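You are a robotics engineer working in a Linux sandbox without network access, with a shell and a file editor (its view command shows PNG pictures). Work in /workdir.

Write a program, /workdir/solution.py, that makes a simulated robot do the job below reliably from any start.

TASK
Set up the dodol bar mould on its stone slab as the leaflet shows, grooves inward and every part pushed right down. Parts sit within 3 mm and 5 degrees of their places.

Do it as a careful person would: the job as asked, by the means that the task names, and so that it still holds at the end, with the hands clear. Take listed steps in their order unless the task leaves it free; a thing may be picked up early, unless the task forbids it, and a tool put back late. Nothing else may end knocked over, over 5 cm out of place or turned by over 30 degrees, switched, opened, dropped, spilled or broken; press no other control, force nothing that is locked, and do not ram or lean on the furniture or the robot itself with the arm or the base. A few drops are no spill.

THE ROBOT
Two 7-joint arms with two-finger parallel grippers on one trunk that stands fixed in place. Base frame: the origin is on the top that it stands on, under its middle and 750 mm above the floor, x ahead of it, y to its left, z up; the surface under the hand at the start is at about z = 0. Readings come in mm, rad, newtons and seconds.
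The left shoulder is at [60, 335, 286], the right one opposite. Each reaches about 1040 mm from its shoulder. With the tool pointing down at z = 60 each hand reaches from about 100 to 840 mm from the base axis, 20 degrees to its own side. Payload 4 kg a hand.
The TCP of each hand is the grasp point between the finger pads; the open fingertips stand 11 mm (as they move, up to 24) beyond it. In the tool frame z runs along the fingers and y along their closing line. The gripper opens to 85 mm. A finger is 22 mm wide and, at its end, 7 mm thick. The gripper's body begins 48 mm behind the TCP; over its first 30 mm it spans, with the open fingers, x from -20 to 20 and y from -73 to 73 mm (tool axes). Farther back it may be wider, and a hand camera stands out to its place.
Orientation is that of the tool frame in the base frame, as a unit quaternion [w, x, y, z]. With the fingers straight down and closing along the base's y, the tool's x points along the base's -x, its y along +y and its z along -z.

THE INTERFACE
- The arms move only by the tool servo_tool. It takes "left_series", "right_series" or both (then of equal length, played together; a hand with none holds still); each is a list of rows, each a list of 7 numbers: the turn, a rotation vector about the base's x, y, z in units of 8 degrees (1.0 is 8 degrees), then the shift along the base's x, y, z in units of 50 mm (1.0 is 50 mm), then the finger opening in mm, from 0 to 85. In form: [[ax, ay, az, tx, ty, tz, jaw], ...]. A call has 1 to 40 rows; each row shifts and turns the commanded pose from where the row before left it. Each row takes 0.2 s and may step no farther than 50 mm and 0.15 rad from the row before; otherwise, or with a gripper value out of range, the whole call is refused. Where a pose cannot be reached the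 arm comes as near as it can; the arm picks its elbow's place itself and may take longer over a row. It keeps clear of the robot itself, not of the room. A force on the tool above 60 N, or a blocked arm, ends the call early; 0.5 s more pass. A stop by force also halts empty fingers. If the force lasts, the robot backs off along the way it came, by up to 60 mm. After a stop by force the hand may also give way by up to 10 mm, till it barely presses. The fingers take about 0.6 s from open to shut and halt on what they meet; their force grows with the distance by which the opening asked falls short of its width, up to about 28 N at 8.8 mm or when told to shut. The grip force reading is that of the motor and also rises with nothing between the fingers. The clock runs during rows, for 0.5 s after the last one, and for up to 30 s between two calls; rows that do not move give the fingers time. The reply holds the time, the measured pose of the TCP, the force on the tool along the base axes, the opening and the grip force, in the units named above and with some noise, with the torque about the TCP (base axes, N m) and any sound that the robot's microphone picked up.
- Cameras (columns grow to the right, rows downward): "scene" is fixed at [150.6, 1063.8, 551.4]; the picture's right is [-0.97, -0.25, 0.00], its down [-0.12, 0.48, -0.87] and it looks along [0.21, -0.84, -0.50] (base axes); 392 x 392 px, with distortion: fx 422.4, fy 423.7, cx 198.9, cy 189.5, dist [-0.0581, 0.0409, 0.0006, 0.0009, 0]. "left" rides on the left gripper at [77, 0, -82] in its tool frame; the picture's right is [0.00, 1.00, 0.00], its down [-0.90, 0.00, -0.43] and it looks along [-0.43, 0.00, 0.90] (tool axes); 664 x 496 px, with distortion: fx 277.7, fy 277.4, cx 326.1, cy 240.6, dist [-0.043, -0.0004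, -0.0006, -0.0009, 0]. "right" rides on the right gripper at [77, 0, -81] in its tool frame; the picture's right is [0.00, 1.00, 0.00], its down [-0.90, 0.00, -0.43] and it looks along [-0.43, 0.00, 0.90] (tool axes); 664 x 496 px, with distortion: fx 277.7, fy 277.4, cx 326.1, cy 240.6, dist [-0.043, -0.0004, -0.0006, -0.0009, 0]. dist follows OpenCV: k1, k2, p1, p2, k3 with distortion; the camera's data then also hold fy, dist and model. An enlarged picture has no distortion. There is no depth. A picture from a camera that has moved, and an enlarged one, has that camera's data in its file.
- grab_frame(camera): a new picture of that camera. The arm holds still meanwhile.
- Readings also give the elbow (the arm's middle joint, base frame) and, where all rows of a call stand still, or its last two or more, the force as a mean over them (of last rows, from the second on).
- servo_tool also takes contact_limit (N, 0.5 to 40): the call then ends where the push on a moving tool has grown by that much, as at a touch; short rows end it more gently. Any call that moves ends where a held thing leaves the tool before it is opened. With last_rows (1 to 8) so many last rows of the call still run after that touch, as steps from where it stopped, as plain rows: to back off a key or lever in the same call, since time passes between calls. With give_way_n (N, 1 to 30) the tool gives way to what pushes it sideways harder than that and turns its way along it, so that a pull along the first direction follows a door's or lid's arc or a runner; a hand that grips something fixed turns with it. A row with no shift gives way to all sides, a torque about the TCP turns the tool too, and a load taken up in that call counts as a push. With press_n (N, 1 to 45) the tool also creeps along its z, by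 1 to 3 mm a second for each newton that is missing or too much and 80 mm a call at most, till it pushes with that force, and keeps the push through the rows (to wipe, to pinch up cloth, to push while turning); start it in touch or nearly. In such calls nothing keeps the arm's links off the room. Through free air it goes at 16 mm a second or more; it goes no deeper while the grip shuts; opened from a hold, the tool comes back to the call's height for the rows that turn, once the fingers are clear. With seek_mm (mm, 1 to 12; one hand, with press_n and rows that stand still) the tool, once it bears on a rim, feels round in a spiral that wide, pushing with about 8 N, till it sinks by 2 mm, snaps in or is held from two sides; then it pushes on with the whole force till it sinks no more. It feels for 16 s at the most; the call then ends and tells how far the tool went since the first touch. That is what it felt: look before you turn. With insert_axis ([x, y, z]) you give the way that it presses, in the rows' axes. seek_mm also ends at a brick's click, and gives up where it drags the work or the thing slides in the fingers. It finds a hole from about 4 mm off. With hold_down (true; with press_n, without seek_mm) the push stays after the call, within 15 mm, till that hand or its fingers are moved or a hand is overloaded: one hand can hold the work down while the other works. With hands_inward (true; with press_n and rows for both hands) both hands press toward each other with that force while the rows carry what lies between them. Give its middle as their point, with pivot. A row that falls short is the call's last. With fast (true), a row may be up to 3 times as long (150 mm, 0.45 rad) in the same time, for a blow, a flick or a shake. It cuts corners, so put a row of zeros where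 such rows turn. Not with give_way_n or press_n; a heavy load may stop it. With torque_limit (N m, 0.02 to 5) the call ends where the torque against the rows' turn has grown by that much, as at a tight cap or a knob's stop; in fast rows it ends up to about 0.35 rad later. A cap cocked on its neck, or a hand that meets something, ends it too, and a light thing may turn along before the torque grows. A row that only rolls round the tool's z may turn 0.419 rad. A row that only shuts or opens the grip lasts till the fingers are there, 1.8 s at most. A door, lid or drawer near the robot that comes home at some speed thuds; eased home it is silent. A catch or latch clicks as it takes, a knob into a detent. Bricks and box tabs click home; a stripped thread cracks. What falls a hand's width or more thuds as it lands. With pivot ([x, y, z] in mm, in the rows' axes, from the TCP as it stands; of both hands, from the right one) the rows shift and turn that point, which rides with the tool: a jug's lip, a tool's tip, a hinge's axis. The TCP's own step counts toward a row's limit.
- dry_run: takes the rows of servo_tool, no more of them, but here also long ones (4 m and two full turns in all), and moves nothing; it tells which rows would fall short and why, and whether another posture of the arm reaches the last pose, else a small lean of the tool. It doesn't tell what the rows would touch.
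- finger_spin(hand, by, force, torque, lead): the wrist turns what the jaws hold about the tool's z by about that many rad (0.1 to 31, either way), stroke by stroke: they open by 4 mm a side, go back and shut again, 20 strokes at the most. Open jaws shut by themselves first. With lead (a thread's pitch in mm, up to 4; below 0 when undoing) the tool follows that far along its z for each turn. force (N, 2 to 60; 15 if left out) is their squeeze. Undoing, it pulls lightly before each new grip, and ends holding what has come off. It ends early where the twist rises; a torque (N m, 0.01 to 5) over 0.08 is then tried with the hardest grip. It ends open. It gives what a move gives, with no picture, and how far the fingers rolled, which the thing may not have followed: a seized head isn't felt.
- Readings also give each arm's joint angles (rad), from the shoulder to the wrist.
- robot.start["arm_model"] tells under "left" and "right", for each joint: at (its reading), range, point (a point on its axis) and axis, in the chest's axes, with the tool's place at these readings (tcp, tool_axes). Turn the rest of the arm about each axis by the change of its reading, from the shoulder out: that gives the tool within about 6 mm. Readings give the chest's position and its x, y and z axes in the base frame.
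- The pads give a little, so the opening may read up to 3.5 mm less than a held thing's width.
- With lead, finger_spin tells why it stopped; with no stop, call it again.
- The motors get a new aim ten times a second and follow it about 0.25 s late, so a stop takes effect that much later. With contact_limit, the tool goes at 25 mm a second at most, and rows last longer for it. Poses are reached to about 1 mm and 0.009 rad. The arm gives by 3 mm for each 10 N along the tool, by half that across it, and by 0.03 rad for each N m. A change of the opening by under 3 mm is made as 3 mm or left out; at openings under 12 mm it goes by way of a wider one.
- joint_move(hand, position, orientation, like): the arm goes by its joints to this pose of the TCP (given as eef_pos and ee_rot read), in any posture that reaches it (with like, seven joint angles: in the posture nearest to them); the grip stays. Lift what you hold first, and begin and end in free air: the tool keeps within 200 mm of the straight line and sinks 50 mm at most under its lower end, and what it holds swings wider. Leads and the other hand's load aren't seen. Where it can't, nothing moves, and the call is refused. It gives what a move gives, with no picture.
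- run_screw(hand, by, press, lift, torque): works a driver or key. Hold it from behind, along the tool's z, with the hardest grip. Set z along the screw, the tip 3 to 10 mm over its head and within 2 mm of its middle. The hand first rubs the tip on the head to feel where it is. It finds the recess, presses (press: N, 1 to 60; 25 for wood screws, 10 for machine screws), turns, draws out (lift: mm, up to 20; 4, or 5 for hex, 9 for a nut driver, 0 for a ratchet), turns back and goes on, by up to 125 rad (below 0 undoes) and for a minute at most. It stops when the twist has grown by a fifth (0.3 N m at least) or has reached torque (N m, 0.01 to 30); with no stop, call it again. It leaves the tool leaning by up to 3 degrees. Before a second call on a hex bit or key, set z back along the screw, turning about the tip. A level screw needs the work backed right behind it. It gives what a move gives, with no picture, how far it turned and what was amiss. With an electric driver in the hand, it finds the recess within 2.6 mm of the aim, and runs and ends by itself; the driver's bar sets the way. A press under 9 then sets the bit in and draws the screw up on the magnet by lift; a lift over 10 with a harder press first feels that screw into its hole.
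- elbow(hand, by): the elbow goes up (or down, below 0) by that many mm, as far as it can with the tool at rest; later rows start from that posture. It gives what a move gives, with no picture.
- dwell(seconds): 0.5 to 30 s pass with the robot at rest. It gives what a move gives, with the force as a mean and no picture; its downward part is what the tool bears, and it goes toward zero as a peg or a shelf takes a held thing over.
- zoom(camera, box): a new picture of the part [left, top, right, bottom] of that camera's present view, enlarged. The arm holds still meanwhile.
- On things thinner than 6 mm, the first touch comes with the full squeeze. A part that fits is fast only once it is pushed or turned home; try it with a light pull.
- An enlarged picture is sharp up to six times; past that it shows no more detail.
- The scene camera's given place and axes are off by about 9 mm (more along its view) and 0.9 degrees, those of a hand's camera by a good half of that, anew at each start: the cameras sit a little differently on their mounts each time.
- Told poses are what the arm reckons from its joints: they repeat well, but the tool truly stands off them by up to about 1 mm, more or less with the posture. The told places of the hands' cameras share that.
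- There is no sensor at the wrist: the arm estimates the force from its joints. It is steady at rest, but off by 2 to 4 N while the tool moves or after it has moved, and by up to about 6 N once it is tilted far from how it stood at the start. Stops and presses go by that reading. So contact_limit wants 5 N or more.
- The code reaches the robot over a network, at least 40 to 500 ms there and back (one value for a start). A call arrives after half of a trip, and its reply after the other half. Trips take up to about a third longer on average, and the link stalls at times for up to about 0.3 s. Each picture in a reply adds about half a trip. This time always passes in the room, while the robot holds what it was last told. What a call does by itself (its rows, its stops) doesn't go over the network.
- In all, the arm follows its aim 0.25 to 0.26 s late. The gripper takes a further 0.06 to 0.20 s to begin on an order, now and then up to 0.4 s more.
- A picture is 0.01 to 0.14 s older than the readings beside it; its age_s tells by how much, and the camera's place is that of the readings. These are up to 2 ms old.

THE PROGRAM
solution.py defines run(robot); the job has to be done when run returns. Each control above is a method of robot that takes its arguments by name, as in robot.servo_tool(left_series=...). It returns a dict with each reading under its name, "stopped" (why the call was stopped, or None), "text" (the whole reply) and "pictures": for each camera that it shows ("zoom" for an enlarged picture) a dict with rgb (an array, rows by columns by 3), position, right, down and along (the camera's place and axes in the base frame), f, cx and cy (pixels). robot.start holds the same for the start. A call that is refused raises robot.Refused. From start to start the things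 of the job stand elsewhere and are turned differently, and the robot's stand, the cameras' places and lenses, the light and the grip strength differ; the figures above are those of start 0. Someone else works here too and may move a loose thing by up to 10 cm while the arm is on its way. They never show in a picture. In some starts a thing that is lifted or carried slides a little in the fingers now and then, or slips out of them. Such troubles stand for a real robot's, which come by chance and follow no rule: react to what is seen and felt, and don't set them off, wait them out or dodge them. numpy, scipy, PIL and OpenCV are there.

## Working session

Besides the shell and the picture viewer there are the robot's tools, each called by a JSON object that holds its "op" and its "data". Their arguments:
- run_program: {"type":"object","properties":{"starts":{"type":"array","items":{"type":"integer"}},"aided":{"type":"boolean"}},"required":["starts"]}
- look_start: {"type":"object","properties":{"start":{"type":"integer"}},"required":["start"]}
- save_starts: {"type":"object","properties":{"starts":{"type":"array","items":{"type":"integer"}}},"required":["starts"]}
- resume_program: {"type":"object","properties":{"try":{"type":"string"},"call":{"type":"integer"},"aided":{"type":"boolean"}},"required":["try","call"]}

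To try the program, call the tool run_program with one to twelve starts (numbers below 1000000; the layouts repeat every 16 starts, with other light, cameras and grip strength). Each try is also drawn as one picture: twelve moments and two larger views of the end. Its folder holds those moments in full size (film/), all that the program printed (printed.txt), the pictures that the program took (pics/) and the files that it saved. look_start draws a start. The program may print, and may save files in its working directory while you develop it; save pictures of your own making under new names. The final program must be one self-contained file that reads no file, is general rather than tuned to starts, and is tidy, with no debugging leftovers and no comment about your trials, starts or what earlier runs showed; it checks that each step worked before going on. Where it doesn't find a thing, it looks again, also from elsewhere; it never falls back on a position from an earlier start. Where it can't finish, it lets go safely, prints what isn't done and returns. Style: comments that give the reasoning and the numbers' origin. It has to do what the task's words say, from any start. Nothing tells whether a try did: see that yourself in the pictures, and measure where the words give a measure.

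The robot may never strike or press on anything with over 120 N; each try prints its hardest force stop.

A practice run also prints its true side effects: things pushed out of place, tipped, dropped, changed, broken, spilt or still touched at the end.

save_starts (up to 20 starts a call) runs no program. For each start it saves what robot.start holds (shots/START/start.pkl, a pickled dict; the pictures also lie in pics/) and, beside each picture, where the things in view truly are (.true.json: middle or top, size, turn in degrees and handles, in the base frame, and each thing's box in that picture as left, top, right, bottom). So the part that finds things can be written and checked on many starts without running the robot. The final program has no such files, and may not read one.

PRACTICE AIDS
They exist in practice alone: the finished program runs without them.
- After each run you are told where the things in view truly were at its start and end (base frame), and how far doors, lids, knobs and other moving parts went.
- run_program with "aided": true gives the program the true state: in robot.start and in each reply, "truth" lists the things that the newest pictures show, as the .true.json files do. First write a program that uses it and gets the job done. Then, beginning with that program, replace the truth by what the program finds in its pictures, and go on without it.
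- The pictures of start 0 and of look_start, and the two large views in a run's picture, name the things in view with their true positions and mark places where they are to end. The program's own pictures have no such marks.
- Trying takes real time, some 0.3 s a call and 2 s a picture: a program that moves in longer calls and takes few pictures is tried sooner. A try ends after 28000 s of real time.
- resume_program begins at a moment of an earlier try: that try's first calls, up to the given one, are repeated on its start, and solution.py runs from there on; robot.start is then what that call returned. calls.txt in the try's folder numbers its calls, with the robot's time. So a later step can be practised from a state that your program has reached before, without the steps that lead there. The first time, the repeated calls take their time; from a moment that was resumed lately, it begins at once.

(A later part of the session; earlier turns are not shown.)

View /workdir/tmp/a.png

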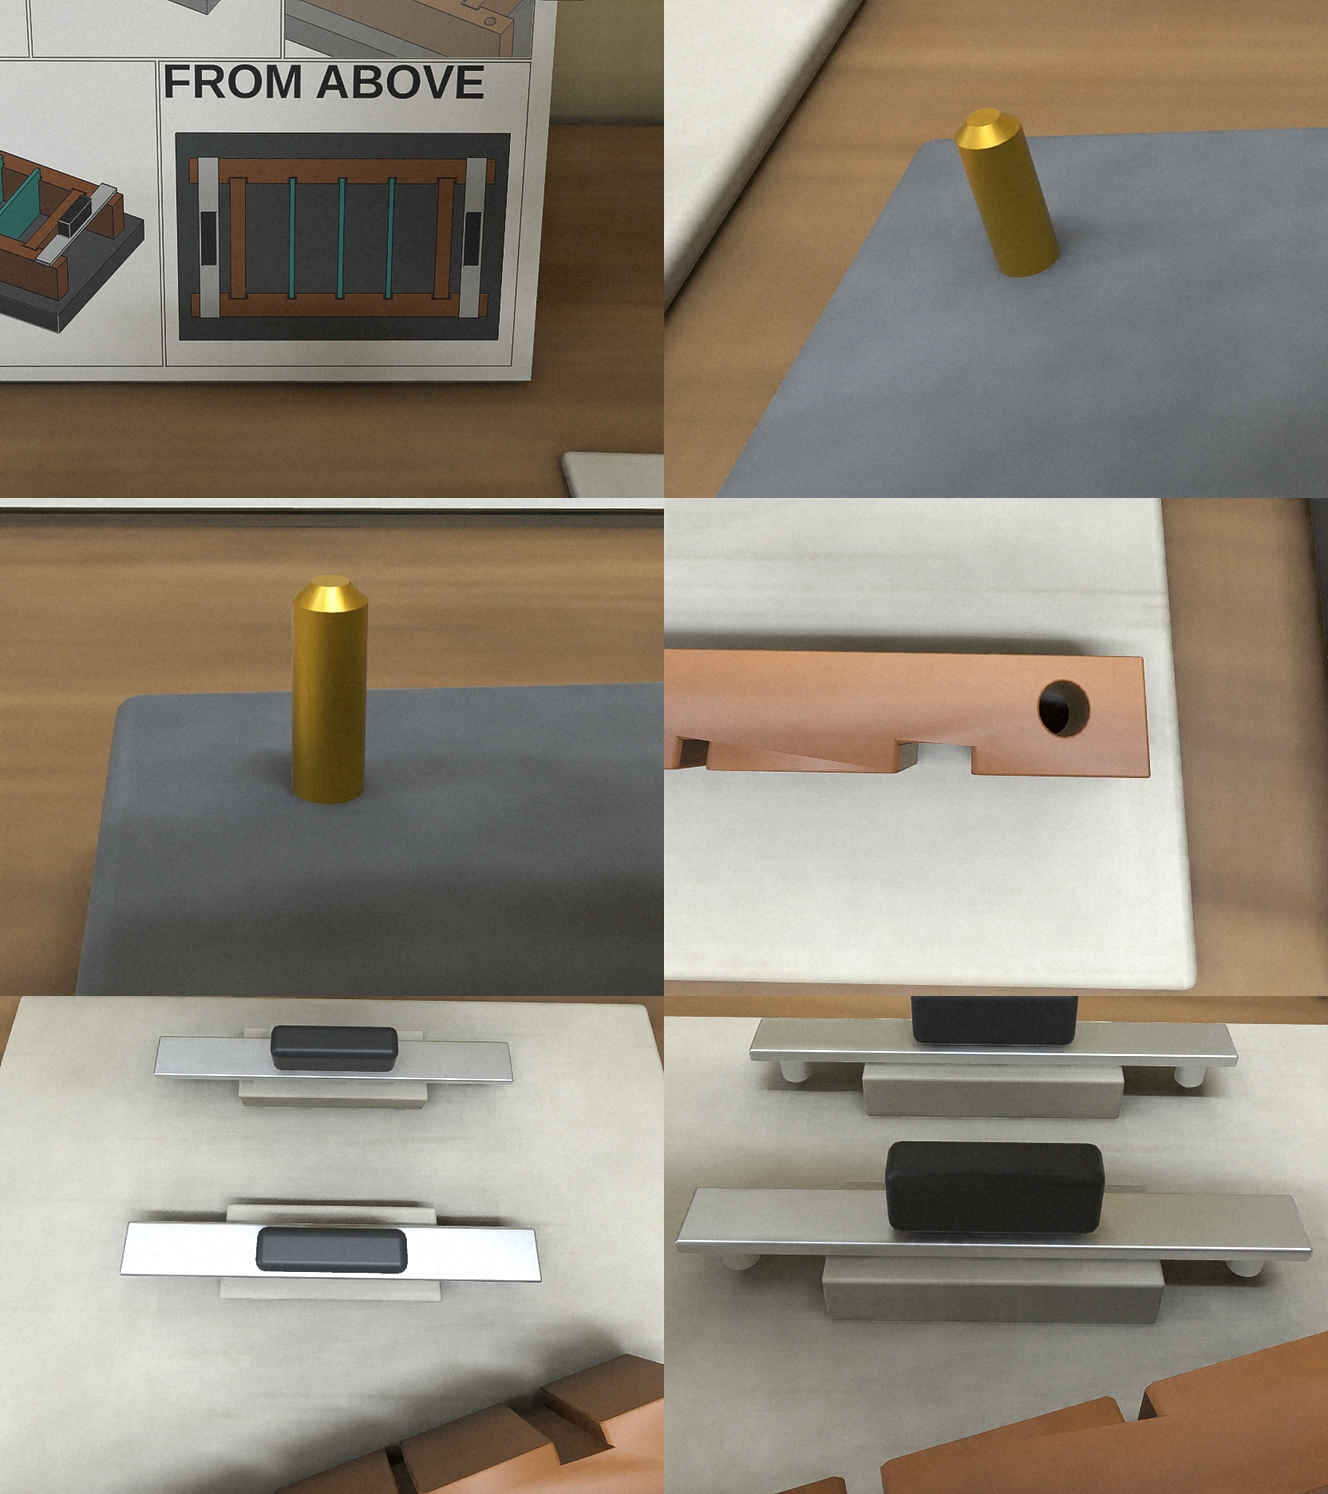

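View /workdir/tmp/b.png

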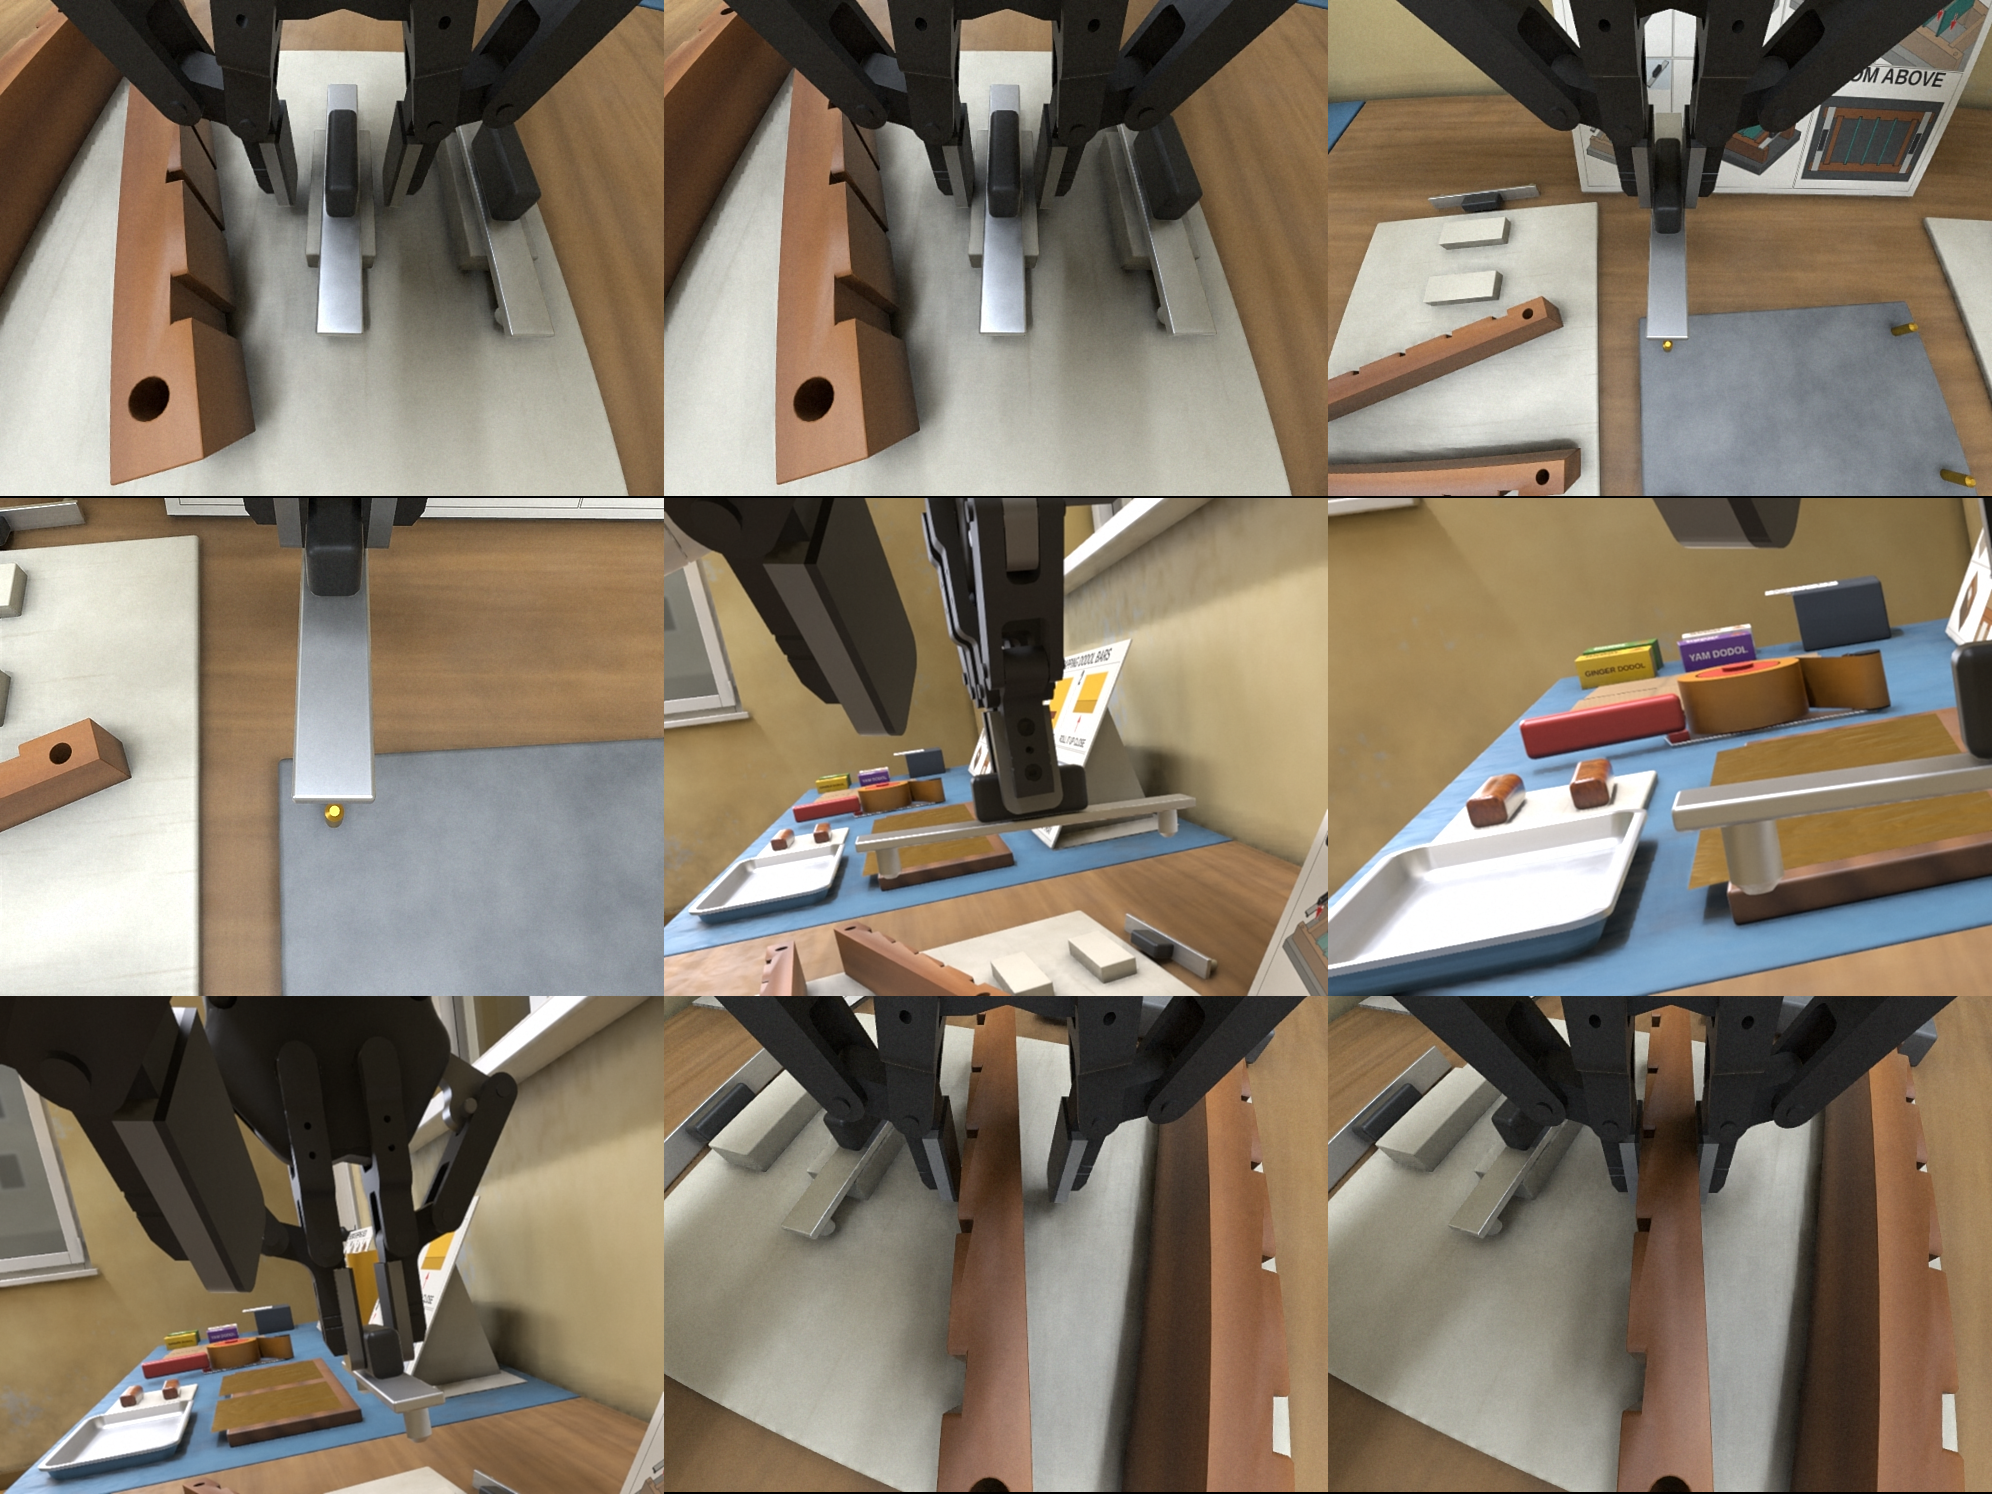

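View /workdir/tmp/c.png

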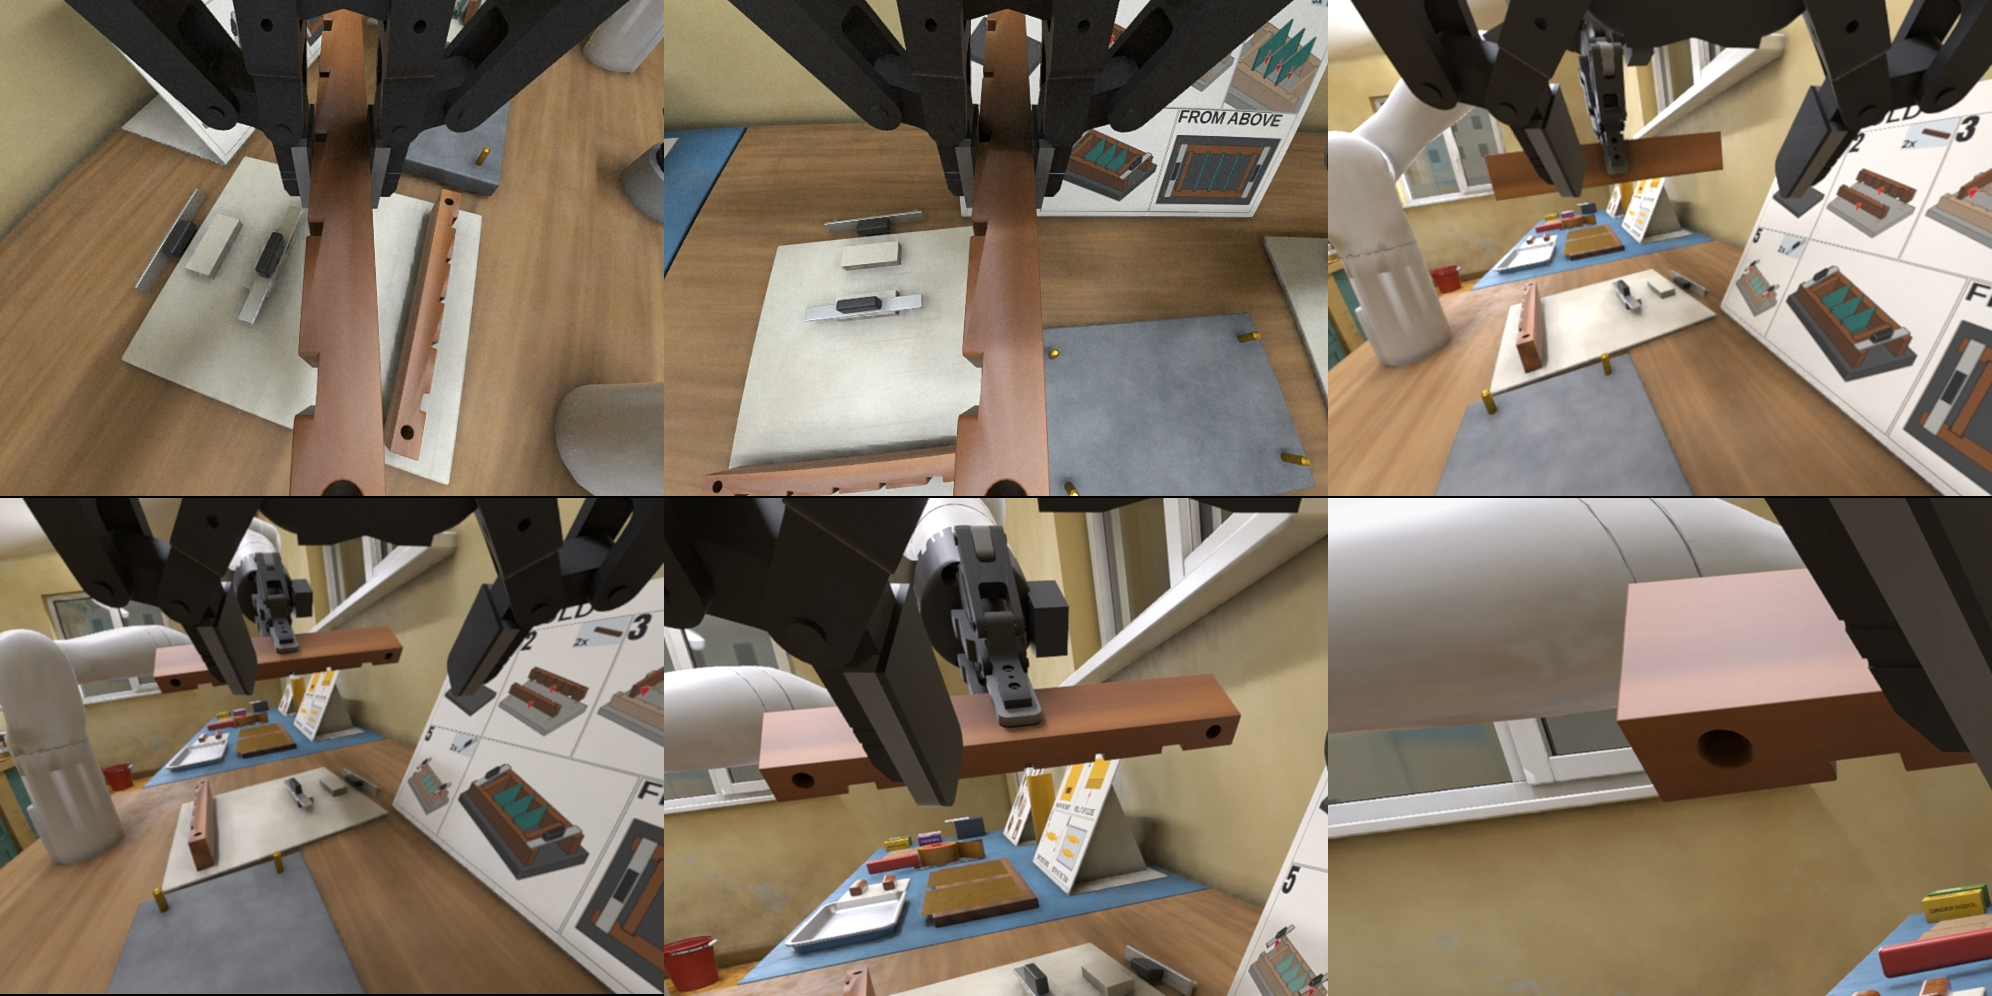

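```bash
cd /workdir && python3 -c "
import pickle,numpy as np
from scipy.spatial.transform import Rotation as Rot
def quatR(q): return Rot.from_quat([q[1],q[2],q[3],q[0]]).as_matrix()
for s in range(16):
    d=pickle.load(open(f'shots/{s}/start.pkl','rb'))
    o=''
    for h in ('left','right'):
        c=d['pictures'][h]; R=quatR(d[h+'_ee_rot']); p=np.array(d[h+'_eef_pos'])
        a=R.T@c['along']
        o+=f\" {np.round(R.T@(c['position']-p),1)} {np.degrees(np.arctan2(-a[0],a[2])):.1f} f={c['f']} {c['cx']},{c['cy']} {c['rgb'].shape[:2]} k={c['dist'][:2]}\"
    print(s,o)
"
```

```text
0  [ 76.8   0.1 -81.5] 25.5 f=277.7 326.1,240.6 (496, 664) k=[-0.043  -0.0004] [ 77.5   0.9 -81.9] 25.5 f=277.7 326.1,240.6 (496, 664) k=[-0.043  -0.0004]
1  [ 76.8   0.1 -81.5] 25.6 f=277.7 326.1,240.6 (496, 664) k=[-0.043  -0.0004] [ 76.6   0.7 -82.1] 25.5 f=277.7 326.1,240.6 (496, 664) k=[-0.043  -0.0004]
2  [ 76.5   0.1 -81.3] 25.5 f=277.7 326.1,240.6 (496, 664) k=[-0.043  -0.0004] [ 76.8   0.7 -81.6] 25.5 f=277.7 326.1,240.6 (496, 664) k=[-0.043  -0.0004]
3  [ 76.   -0.1 -79.5] 25.5 f=277.7 326.1,240.6 (496, 664) k=[-0.043  -0.0004] [ 77.5   0.3 -81.7] 25.4 f=277.7 326.1,240.6 (496, 664) k=[-0.043  -0.0004]
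4  [ 76.9   0.2 -81.5] 25.5 f=277.7 326.1,240.6 (496, 664) k=[-0.043  -0.0004] [ 77.6   0.3 -81.6] 25.5 f=277.7 326.1,240.6 (496, 664) k=[-0.043  -0.0004]
5  [ 76.6  -0.1 -81.5] 25.5 f=277.7 326.1,240.6 (496, 664) k=[-0.043  -0.0004] [ 76.9   0.8 -81.7] 25.5 f=277.7 326.1,240.6 (496, 664) k=[-0.043  -0.0004]
6  [ 77.   -0.4 -81.3] 25.4 f=277.7 326.1,240.6 (496, 664) k=[-0.043  -0.0004] [ 75.8  -0.7 -81.8] 25.5 f=277.7 326.1,240.6 (496, 664) k=[-0.043  -0.0004]
7  [ 76.8   0.  -81.8] 25.5 f=277.7 326.1,240.6 (496, 664) k=[-0.043  -0.0004] [ 77.5  -0.9 -81.8] 25.5 f=277.7 326.1,240.6 (496, 664) k=[-0.043  -0.0004]
8  [ 76.7   0.2 -81.5] 25.5 f=277.7 326.1,240.6 (496, 664) k=[-0.043  -0.0004] [ 77.2   0.5 -81.2] 25.5 f=277.7 326.1,240.6 (496, 664) k=[-0.043  -0.0004]
9  [ 77.    0.  -81.5] 25.4 f=277.7 326.1,240.6 (496, 664) k=[-0.043  -0.0004] [ 77.6  -0.7 -82.1] 25.4 f=277.7 326.1,240.6 (496, 664) k=[-0.043  -0.0004]
10  [ 76.7   0.1 -81.2] 25.6 f=277.7 326.1,240.6 (496, 664) k=[-0.043  -0.0004] [ 77.7   0.6 -81.9] 25.6 f=277.7 326.1,240.6 (496, 664) k=[-0.043  -0.0004]
11  [ 76.9   0.2 -81.3] 25.5 f=277.7 326.1,240.6 (496, 664) k=[-0.043  -0.0004] [ 77.8   0.  -81.7] 25.4 f=277.7 326.1,240.6 (496, 664) k=[-0.043  -0.0004]
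12  [ 76.9  -0.2 -81.5] 25.5 f=277.7 326.1,240.6 (496, 664) k=[-0.043  -0.0004] [ 76.9   0.8 -82.1] 25.5 f=277.7 326.1,240.6 (496, 664) k=[-0.043  -0.0004]
13  [ 76.9   0.1 -81.2] 25.5 f=277.7 326.1,240.6 (496, 664) k=[-0.043  -0.0004] [ 77.1  -0.7 -81.9] 25.4 f=277.7 326.1,240.6 (496, 664) k=[-0.043  -0.0004]
14  [ 76.8  -0.1 -81.4] 25.5 f=277.7 326.1,240.6 (496, 664) k=[-0.043  -0.0004] [ 76.3   0.3 -81.8] 25.5 f=277.7 326.1,240.6 (496, 664) k=[-0.043  -0.0004]
15  [ 76.7   0.3 -81.4] 25.5 f=277.7 326.1,240.6 (496, 664) k=[-0.043  -0.0004] [ 77.3   0.4 -81.8] 25.5 f=277.7 326.1,240.6 (496, 664) k=[-0.043  -0.0004]
```

```bash
cd /workdir && cat > tmp/kin.py <<'EOF'
import numpy as np
from scipy.spatial.transform import Rotation as Rot
def rotm(v):
    return Rot.from_rotvec(v).as_matrix()
class Kin:
    def __init__(s,start,h):
        m=start['arm_model'][h]; c=np.array(start['chest position'])
        s.at=np.array(m['at']); s.rng=np.array(m['range']); s.pt=np.array(m['point'])+c; s.ax=np.array(m['axis']); s.ax/=np.linalg.norm(s.ax,axis=1)[:,None]
        s.tcp=np.array(m['tcp'])+c; s.R=np.array(m['tool_axes']).T
    def fk(s,q):
        R=np.eye(3); t=np.zeros(3); P=[];A=[]
        Rs=rotm(s.ax*(q-s.at)[:,None])
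        for i in range(7):
            P.append(R@s.pt[i]+t); A.append(R@s.ax[i])
            t=t+R@(s.pt[i]-Rs[i]@s.pt[i]); R=R@Rs[i]
        return R@s.tcp+t,R@s.R,np.array(P),np.array(A)
    def ik(s,p,R,q):
        q=np.array(q,float); q[2]=0
        for it in range(60):
            pp,RR,P,A=s.fk(q)
            e=np.r_[(p-pp)/300,Rot.from_matrix(R@RR.T).as_rotvec()]
            if np.linalg.norm(e)<1e-4: break
            J=np.vstack([np.cross(A,pp-P).T/300,A.T]); J[:,2]=0
            d=J.T@np.linalg.solve(J@J.T+1e-3*np.eye(6),e); q+=d*min(1,.4/np.abs(d).max())
        return (q+np.pi)%(2*np.pi)-np.pi
EOF
cat > solution.py <<'EOF'
import sys; sys.path.insert(0,'/workdir/tmp')
import numpy as np, pickle
from scipy.spatial.transform import Rotation as Rot
EOF
cat tmp/kin.py >> solution.py
cat >> solution.py <<'EOF'
def quatR(q): return Rot.from_quat([q[1],q[2],q[3],q[0]]).as_matrix()
def down(yaw,pitch=0):
    R0=np.array([[-1,0,0],[0,1,0],[0,0,-1.]])
    return Rot.from_euler('z',yaw,degrees=True).as_matrix()@Rot.from_euler('y',pitch,degrees=True).as_matrix()@R0
def run(robot):
    h='left'; K=Kin(robot.start,h); st={'r':robot.start}
    def show(tag,r):
        st['r']=r; p,R=st['p'],st['R']
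        print(tag,'t',r['t'],np.round(np.array(r[h+'_eef_pos'])-p,1),np.round(np.degrees(Rot.from_matrix(quatR(r[h+'_ee_rot'])@R.T).as_rotvec()),2),r['stopped'] or '',r[h+'_contact_force'],np.round(r[h+'_joint angles'],2) if tag[0] in 'jm' else '')
    def jm(p,R):
        q=K.ik(np.array(p,float),R,st['r'][h+'_joint angles']); x=Rot.from_matrix(R).as_quat()
        st['p'],st['R']=np.array(p,float),R
        print('  want',np.round(q,2))
        show('jm',robot.joint_move(hand=h,position=list(map(float,p)),orientation=[x[3],x[0],x[1],x[2]],like=list(q)))
    def step(tag,d,rv=(0,0,0),n=1,**k):
        st['p']=st['p']+d; st['R']=rotm(np.radians(rv))@st['R']
        show(tag,robot.servo_tool(left_series=[list(np.array(rv)/8/n)+list(np.array(d)/50/n)+[85]]*n,**k))
    def cam():
        c=robot.grab_frame(camera=h)['pictures'][h]; r=st['r']; R=quatR(r[h+'_ee_rot'])
        print('   cam',np.round(R.T@(c['position']-r[h+'_eef_pos']),2),np.round(R.T@c['along'],4),np.round(R.T@c['right'],4))
    jm([350,300,250],down(40)); cam()
    jm([350,0,150],down(100)); cam()
    step('zero',[0,0,0]); step('zero',[0,0,0],n=3)
    for i in range(5): step('x+.3',[.3,0,0])
    for i in range(5): step('x-.3',[-.3,0,0])
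    for i in range(4): step('y+.3',[0,.3,0])
    for i in range(4): step('y-.3',[0,-.3,0])
    for i in range(4): step('yaw+.2',[0,0,0],[0,0,.2])
    for i in range(4): step('yaw-.2',[0,0,0],[0,0,-.2])
    cam()
    for i in range(8): step('z-2',[0,0,-2])
    for i in range(3): step('z-10',[0,0,-10],n=4,contact_limit=8)
    cam()
    for i in range(6):
        r=st['r']; e=st['p']-r[h+'_eef_pos']; w=np.degrees(Rot.from_matrix(st['R']@quatR(r[h+'_ee_rot']).T).as_rotvec())
        show('fix',robot.servo_tool(left_series=[list(w/8)+list(e/50)+[85]]))
    step('m',[0,0,100],n=3)
    step('m',[0,300,0],n=8)
    step('m',[-40,0,-100],n=4)
    step('m',[0,-300,100],[0,0,-60],n=10)
    show('m-elbow',robot.elbow(hand=h,by=100))
    jm([300,330,200],down(180)); cam()
    jm([300,330,200],down(-90)); cam()
    print(st['r']['text'])
EOF
```

```text
(no output)
```

{"op": "run_program", "data": {"starts": [14]}}

```text
start 14: the program ran to its end; ended at 73 s after 60 calls; force stops 0; side effects: none; picture: runs/005_start14/film.png
truly, at the start (base frame, mm): stone mould slab middle [304.0, -11.0, 26.0], turned 94.0 degrees; grooved side rail middle [244.0, 287.0, 29.0], turned -83.0 degrees; grooved side rail middle [328.0, 311.0, 29.0], turned 114.0 degrees; end board middle [329.0, -332.0, 29.0], turned -92.0 degrees; end board middle [472.0, -351.0, 29.0], turned -91.0 degrees; mould divider middle [242.0, -345.0, 34.0], turned -91.0 degrees; mould divider middle [297.0, -347.0, 34.0], turned -91.0 degrees; mould divider middle [352.0, -348.0, 34.0], turned -91.0 degrees; tie clip middle [403.0, 305.0, 27.0], turned -83.0 degrees; tie clip middle [467.0, 312.0, 27.0], turned -83.0 degrees; bar mould leaflet middle [637.0, -3.0, 133.0], turned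 -90.0 degrees; bar mould parts board middle [348.0, 299.0, 11.0], turned -83.0 degrees; bar mould parts board middle [352.0, -348.0, 10.0], turned -91.0 degrees
truly, at the end (base frame, mm): stone mould slab middle [304.0, -11.0, 26.0], turned 94.0 degrees; grooved side rail middle [244.0, 287.0, 29.0], turned -83.0 degrees; grooved side rail middle [328.0, 311.0, 29.0], turned 114.0 degrees; end board middle [329.0, -332.0, 29.0], turned -92.0 degrees; end board middle [472.0, -351.0, 29.0], turned -91.0 degrees; mould divider middle [242.0, -345.0, 34.0], turned -91.0 degrees; mould divider middle [297.0, -347.0, 34.0], turned -91.0 degrees; mould divider middle [352.0, -348.0, 34.0], turned -91.0 degrees; tie clip middle [403.0, 305.0, 27.0], turned -83.0 degrees; tie clip middle [467.0, 312.0, 27.0], turned -83.0 degrees; bar mould parts board middle [348.0, 299.0, 11.0], turned -83.0 degrees; bar mould leaflet middle [637.0, -3.0, 133.0], turned -90.0 degrees; bar mould parts board middle [352.0, -348.0, 10.0], turned -91.0 degrees
.2 -0.2] [ 0.09 -0.07 -0.18]  [-0.5, 0.8, 2.0] 
z-10 t 43.7 [0.4 0.2 0. ] [ 0.09 -0.07 -0.18]  [0.6, -0.1, 0.5] 
z-10 t 45.2 [ 0.3  0.3 -0.7] [ 0.09 -0.07 -0.18]  [-1.9, 0.2, 0.7] 
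z-10 t 46.7 [0.3 0.  0.1] [ 0.09 -0.07 -0.18]  [-0.9, 1.0, 1.4] 
   cam [ 76.95  -0.29 -81.3 ] [-4.302e-01 -1.000e-04  9.028e-01] [6.000e-04 9.999e-01 5.000e-04]
fix t 47.9 [-0.2 -0.4  0.6] [-0.18  0.15  0.23]  [-0.2, -0.1, 0.6] 
fix t 48.8 [-0.4  0.3 -1.4] [-0.18  0.15  0.14]  [-0.3, -1.2, 0.3] 
fix t 49.7 [0.  0.3 1.2] [ 0.19 -0.31  0.14]  [-0.3, -0.5, -0.5] 
fix t 50.8 [ 0.5  0.2 -1. ] [-0.01  0.16 -0.34]  [-0.3, 0.8, -1.2] 
fix t 51.7 [-0.6 -0.5  0.2] [ 0.09 -0.07 -0.02]  [0.2, -0.3, -0.3] 
fix t 52.6 [0.6 0.3 0.4] [ 0.01 -0.16 -0.02]  [0.0, 0.0, 0.6] 
m t 53.9 [-0.1  0.5  0.5] [ 0.01 -0.16 -0.02]  [-0.7, 0.3, -0.8] [ 0.83  0.41 -0.02  1.69  0.01  1.04  0.54]
m t 56.3 [0.1 0.  0.1] [-0.07 -0.09  0.14]  [-0.5, -0.8, 0.5] [ 0.25  0.09  0.16  2.13 -0.02  0.92  1.32]
m t 58.0 [-0.3  0.  -0.3] [ 0.09 -0.07 -0.02]  [-0.4, -0.7, 1.2] [ 0.22  0.26  0.13  2.41 -0.07  0.48  1.36]
m t 60.8 [ 0.  -0.4  0.2] [ 0.15 -0.07 -0.12]  [0.2, 0.7, -0.1] [ 0.76  0.37 -0.22  1.76  0.09  1.02  1.43]
m-elbow t 61.8 [0.2 0.1 0.5] [ 0.    0.   -0.01]  [0.3, 0.9, -0.3] [ 0.76  0.37 -0.22  1.76  0.09  1.02  1.43]
  want [-0.01 -0.01  0.    2.26 -0.    0.89  0.01]
jm t 66.8 [0.2 0.2 0.3] [-0.11  0.11 -0.34]  [0.2, 0.5, 0.9] [ 0.14 -0.02  0.15  2.26  0.    0.9   0.01]
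   cam [ 77.14   0.4  -81.65] [-4.297e-01  6.000e-04  9.030e-01] [ 1.4e-03  1.0e+00 -1.0e-04]
  want [-0.01 -0.01  0.    2.26 -0.    0.89 -1.57]
jm t 72.5 [ 0.1  0.  -0.2] [0.16 0.   0.08]  [-0.4, 0.2, 0.8] [ 0.12 -0.01  0.12  2.26  0.    0.89 -1.58]
   cam [ 76.73   0.51 -81.48] [-0.4303 -0.      0.9027] [-1.e-04  1.e+00  0.e+00]
t: 72.5
left_eef_pos: [300.1, 330.0, 199.8]
left_ee_rot: [-0.001, 0.707, 0.708, 0.001]
left_contact_force: [-0.4, 0.2, 0.8]
left_wrist_torque: [0.09, 0.01, -0.09]
left_gripper_width: 85.2
left_finger_force: 0.0
left_joint angles: [0.115, -0.014, 0.115, 2.264, 0.005, 0.892, -1.576]
left_elbow: [55.1, 336.0, 707.0]
right_eef_pos: [500.9, -209.6, 290.9]
right_ee_rot: [-0.001, -0.001, 1.0, 0.0]
right_contact_force: [0.1, 0.1, 0.0]
right_wrist_torque: [0.0, 0.02, 0.01]
right_gripper_width: 85.2
right_finger_force: 0.2
right_joint angles: [-0.314, 0.538, -0.96, 1.426, 0.438, 1.405, 2.492]
right_elbow: [257.9, -402.8, 649.9]
chest position: [0.1, 0.0, 285.9]
chest axes: [[1.0, 0.0, 0.0], [0.0, 1.0, 0.0], [0.0, 0.0, 1.0]]
```

```bash
cd /workdir && cat runs/005_start14/printed.txt | head -72
```

```text
  want [ 0.1   0.03  0.    2.03 -0.    1.08  2.35]
jm t 2.4 [-0.3  0.4 -0.3] [-0.18 -0.19  0.24]  [-1.1, -0.8, -0.5] [ 0.05  0.03 -0.04  2.03 -0.    1.08  2.34]
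   cam [ 76.89  -0.24 -81.24] [-4.299e-01  9.000e-04  9.029e-01] [ 1.e-04  1.e+00 -1.e-03]
  want [0.85 0.48 0.   1.77 0.   0.89 0.55]
jm t 8.8 [ 0.3 -0.3  0. ] [ 0.25 -0.06 -0.18]  [0.3, 0.4, 0.6] [0.85 0.48 0.   1.77 0.   0.89 0.55]
   cam [ 76.79  -0.09 -81.22] [-0.4288  0.001   0.9034] [ 6.000e-04  9.999e-01 -8.000e-04]
zero t 10.0 [ 0.3 -0.1  0. ] [ 0.09 -0.07 -0.18]  [0.2, 0.1, 0.9] 
zero t 11.3 [ 0.3 -0.1  0. ] [ 0.09 -0.07 -0.18]  [0.2, 0.4, 0.9] 
x+.3 t 12.2 [ 0.  -0.1  0. ] [ 0.09 -0.07 -0.18]  [0.2, 0.4, 0.7] 
x+.3 t 13.1 [-0.2 -0.1  0. ] [ 0.09 -0.07 -0.18]  [0.2, 0.2, 0.8] 
x+.3 t 14.0 [-0.6 -0.1  0. ] [ 0.09 -0.07 -0.18]  [0.2, 0.3, 0.7] 
x+.3 t 14.9 [-0.1  0.6  0.1] [ 0.09 -0.07 -0.18]  [-0.2, 0.9, 0.2] 
x+.3 t 15.8 [-0.2  0.  -0.4] [ 0.25 -0.06 -0.18]  [0.3, -0.5, 0.7] 
x-.3 t 16.7 [ 0.2  0.  -0.1] [ 0.09 -0.07 -0.18]  [0.1, -0.4, 0.8] 
x-.3 t 17.6 [ 0.5  0.  -0.2] [ 0.09 -0.07 -0.18]  [0.1, -0.6, 0.8] 
x-.3 t 18.5 [ 0.  -0.6 -0.2] [ 0.09 -0.07 -0.18]  [0.6, -0.6, 0.4] 
x-.3 t 19.4 [-0.3  0.3 -0.3] [ 0.09 -0.07 -0.18]  [0.1, -1.0, -0.5] 
x-.3 t 20.3 [ 0.   0.3 -0.2] [ 0.09 -0.07 -0.18]  [-0.2, -0.9, -0.6] 
y+.3 t 21.2 [ 0.   0.  -0.2] [ 0.09 -0.07 -0.18]  [0.0, -0.7, -0.6] 
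y+.3 t 22.1 [ 0.  -0.3 -0.2] [ 0.09 -0.07 -0.18]  [0.1, -0.7, -0.5] 
y+.3 t 23.0 [ 0.  -0.6 -0.2] [ 0.09 -0.07 -0.18]  [-0.1, -0.7, -0.5] 
y+.3 t 23.9 [-0.6 -0.2 -0.2] [ 0.09 -0.07 -0.18]  [0.4, -0.4, 1.2] 
y-.3 t 24.8 [-0.5  0.  -0.1] [ 0.09 -0.07 -0.18]  [0.6, -0.8, 1.1] 
y-.3 t 25.6 [ 0.1 -0.2 -0.1] [ 0.25 -0.06 -0.18]  [0.5, 0.5, 0.3] 
y-.3 t 26.5 [0.1 0.2 0.1] [ 0.09 -0.07 -0.18]  [0.3, 0.0, 0.2] 
y-.3 t 27.4 [0.1 0.5 0.1] [ 0.09 -0.07 -0.18]  [0.5, 0.0, 0.2] 
yaw+.2 t 28.4 [ 0.5 -0.3  0.2] [ 0.09 -0.07  0.1 ]  [0.4, -1.3, -0.2] 
yaw+.2 t 29.2 [ 0.5 -0.2  0. ] [ 0.09 -0.07 -0.1 ]  [0.3, -1.4, -0.3] 
yaw+.2 t 30.1 [ 0.5 -0.2  0.1] [ 0.09 -0.07 -0.3 ]  [0.5, -1.2, 0.0] 
yaw+.2 t 31.0 [-0.2  0.5  0. ] [ 0.09 -0.07  0.07]  [-0.3, -1.0, 0.3] 
yaw-.2 t 31.9 [-0.1  0.5  0.1] [ 0.09 -0.07  0.27]  [-0.1, -0.7, 0.0] 
yaw-.2 t 32.8 [-0.1  0.6  0. ] [ 0.09 -0.07 -0.1 ]  [-0.9, -0.5, -0.1] 
yaw-.2 t 33.7 [-0.1  0.5  0. ] [ 0.09 -0.07  0.1 ]  [-1.1, -0.6, 0.1] 
yaw-.2 t 34.6 [-0.1  0.5  0. ] [ 0.09 -0.07  0.3 ]  [-1.0, -0.5, -0.2] 
   cam [ 77.16  -0.21 -81.3 ] [-4.311e-01  5.000e-04  9.023e-01] [ 8.e-04  1.e+00 -0.e+00]
z-2 t 35.8 [ 0.3  0.2 -0.3] [ 0.09 -0.07 -0.18]  [-0.5, 0.0, -0.2] 
z-2 t 36.7 [0.  0.5 0.2] [ 0.09 -0.07 -0.18]  [0.3, -0.1, 0.1] 
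z-2 t 37.6 [0.  0.4 0.3] [ 0.09 -0.07 -0.18]  [-0.8, -0.6, 1.1] 
z-2 t 38.5 [0.1 0.5 0.1] [ 0.09 -0.07 -0.18]  [0.2, -0.7, 0.4] 
z-2 t 39.4 [0.  0.7 0. ] [ 0.09 -0.07 -0.18]  [0.1, 0.0, 0.1] 
z-2 t 40.3 [-0.1  0.6 -0.1] [ 0.09 -0.07 -0.18]  [-1.3, -0.7, 0.5] 
z-2 t 41.2 [ 0.2  0.2 -0.3] [ 0.09 -0.07 -0.18]  [-0.4, 0.4, 1.1] 
z-2 t 42.2 [ 0.3  0.2 -0.2] [ 0.09 -0.07 -0.18]  [-0.5, 0.8, 2.0] 
z-10 t 43.7 [0.4 0.2 0. ] [ 0.09 -0.07 -0.18]  [0.6, -0.1, 0.5] 
z-10 t 45.2 [ 0.3  0.3 -0.7] [ 0.09 -0.07 -0.18]  [-1.9, 0.2, 0.7] 
z-10 t 46.7 [0.3 0.  0.1] [ 0.09 -0.07 -0.18]  [-0.9, 1.0, 1.4] 
   cam [ 76.95  -0.29 -81.3 ] [-4.302e-01 -1.000e-04  9.028e-01] [6.000e-04 9.999e-01 5.000e-04]
fix t 47.9 [-0.2 -0.4  0.6] [-0.18  0.15  0.23]  [-0.2, -0.1, 0.6] 
fix t 48.8 [-0.4  0.3 -1.4] [-0.18  0.15  0.14]  [-0.3, -1.2, 0.3] 
fix t 49.7 [0.  0.3 1.2] [ 0.19 -0.31  0.14]  [-0.3, -0.5, -0.5] 
fix t 50.8 [ 0.5  0.2 -1. ] [-0.01  0.16 -0.34]  [-0.3, 0.8, -1.2] 
fix t 51.7 [-0.6 -0.5  0.2] [ 0.09 -0.07 -0.02]  [0.2, -0.3, -0.3] 
fix t 52.6 [0.6 0.3 0.4] [ 0.01 -0.16 -0.02]  [0.0, 0.0, 0.6] 
m t 53.9 [-0.1  0.5  0.5] [ 0.01 -0.16 -0.02]  [-0.7, 0.3, -0.8] [ 0.83  0.41 -0.02  1.69  0.01  1.04  0.54]
m t 56.3 [0.1 0.  0.1] [-0.07 -0.09  0.14]  [-0.5, -0.8, 0.5] [ 0.25  0.09  0.16  2.13 -0.02  0.92  1.32]
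m t 58.0 [-0.3  0.  -0.3] [ 0.09 -0.07 -0.02]  [-0.4, -0.7, 1.2] [ 0.22  0.26  0.13  2.41 -0.07  0.48  1.36]
m t 60.8 [ 0.  -0.4  0.2] [ 0.15 -0.07 -0.12]  [0.2, 0.7, -0.1] [ 0.76  0.37 -0.22  1.76  0.09  1.02  1.43]
m-elbow t 61.8 [0.2 0.1 0.5] [ 0.    0.   -0.01]  [0.3, 0.9, -0.3] [ 0.76  0.37 -0.22  1.76  0.09  1.02  1.43]
  want [-0.01 -0.01  0.    2.26 -0.    0.89  0.01]
jm t 66.8 [0.2 0.2 0.3] [-0.11  0.11 -0.34]  [0.2, 0.5, 0.9] [ 0.14 -0.02  0.15  2.26  0.    0.9   0.01]
   cam [ 77.14   0.4  -81.65] [-4.297e-01  6.000e-04  9.030e-01] [ 1.4e-03  1.0e+00 -1.0e-04]
  want [-0.01 -0.01  0.    2.26 -0.    0.89 -1.57]
jm t 72.5 [ 0.1  0.  -0.2] [0.16 0.   0.08]  [-0.4, 0.2, 0.8] [ 0.12 -0.01  0.12  2.26  0.    0.89 -1.58]
   cam [ 76.73   0.51 -81.48] [-0.4303 -0.      0.9027] [-1.e-04  1.e+00  0.e+00]
t: 72.5
left_eef_pos: [300.1, 330.0, 199.8]
left_ee_rot: [-0.001, 0.707, 0.708, 0.001]
left_contact_force: [-0.4, 0.2, 0.8]
left_wrist_torque: [0.09, 0.01, -0.09]
left_gripper_width: 85.2
left_finger_force: 0.0
left_joint angles: [0.115, -0.014, 0.115, 2.264, 0.005, 0.892, -1.576]
```

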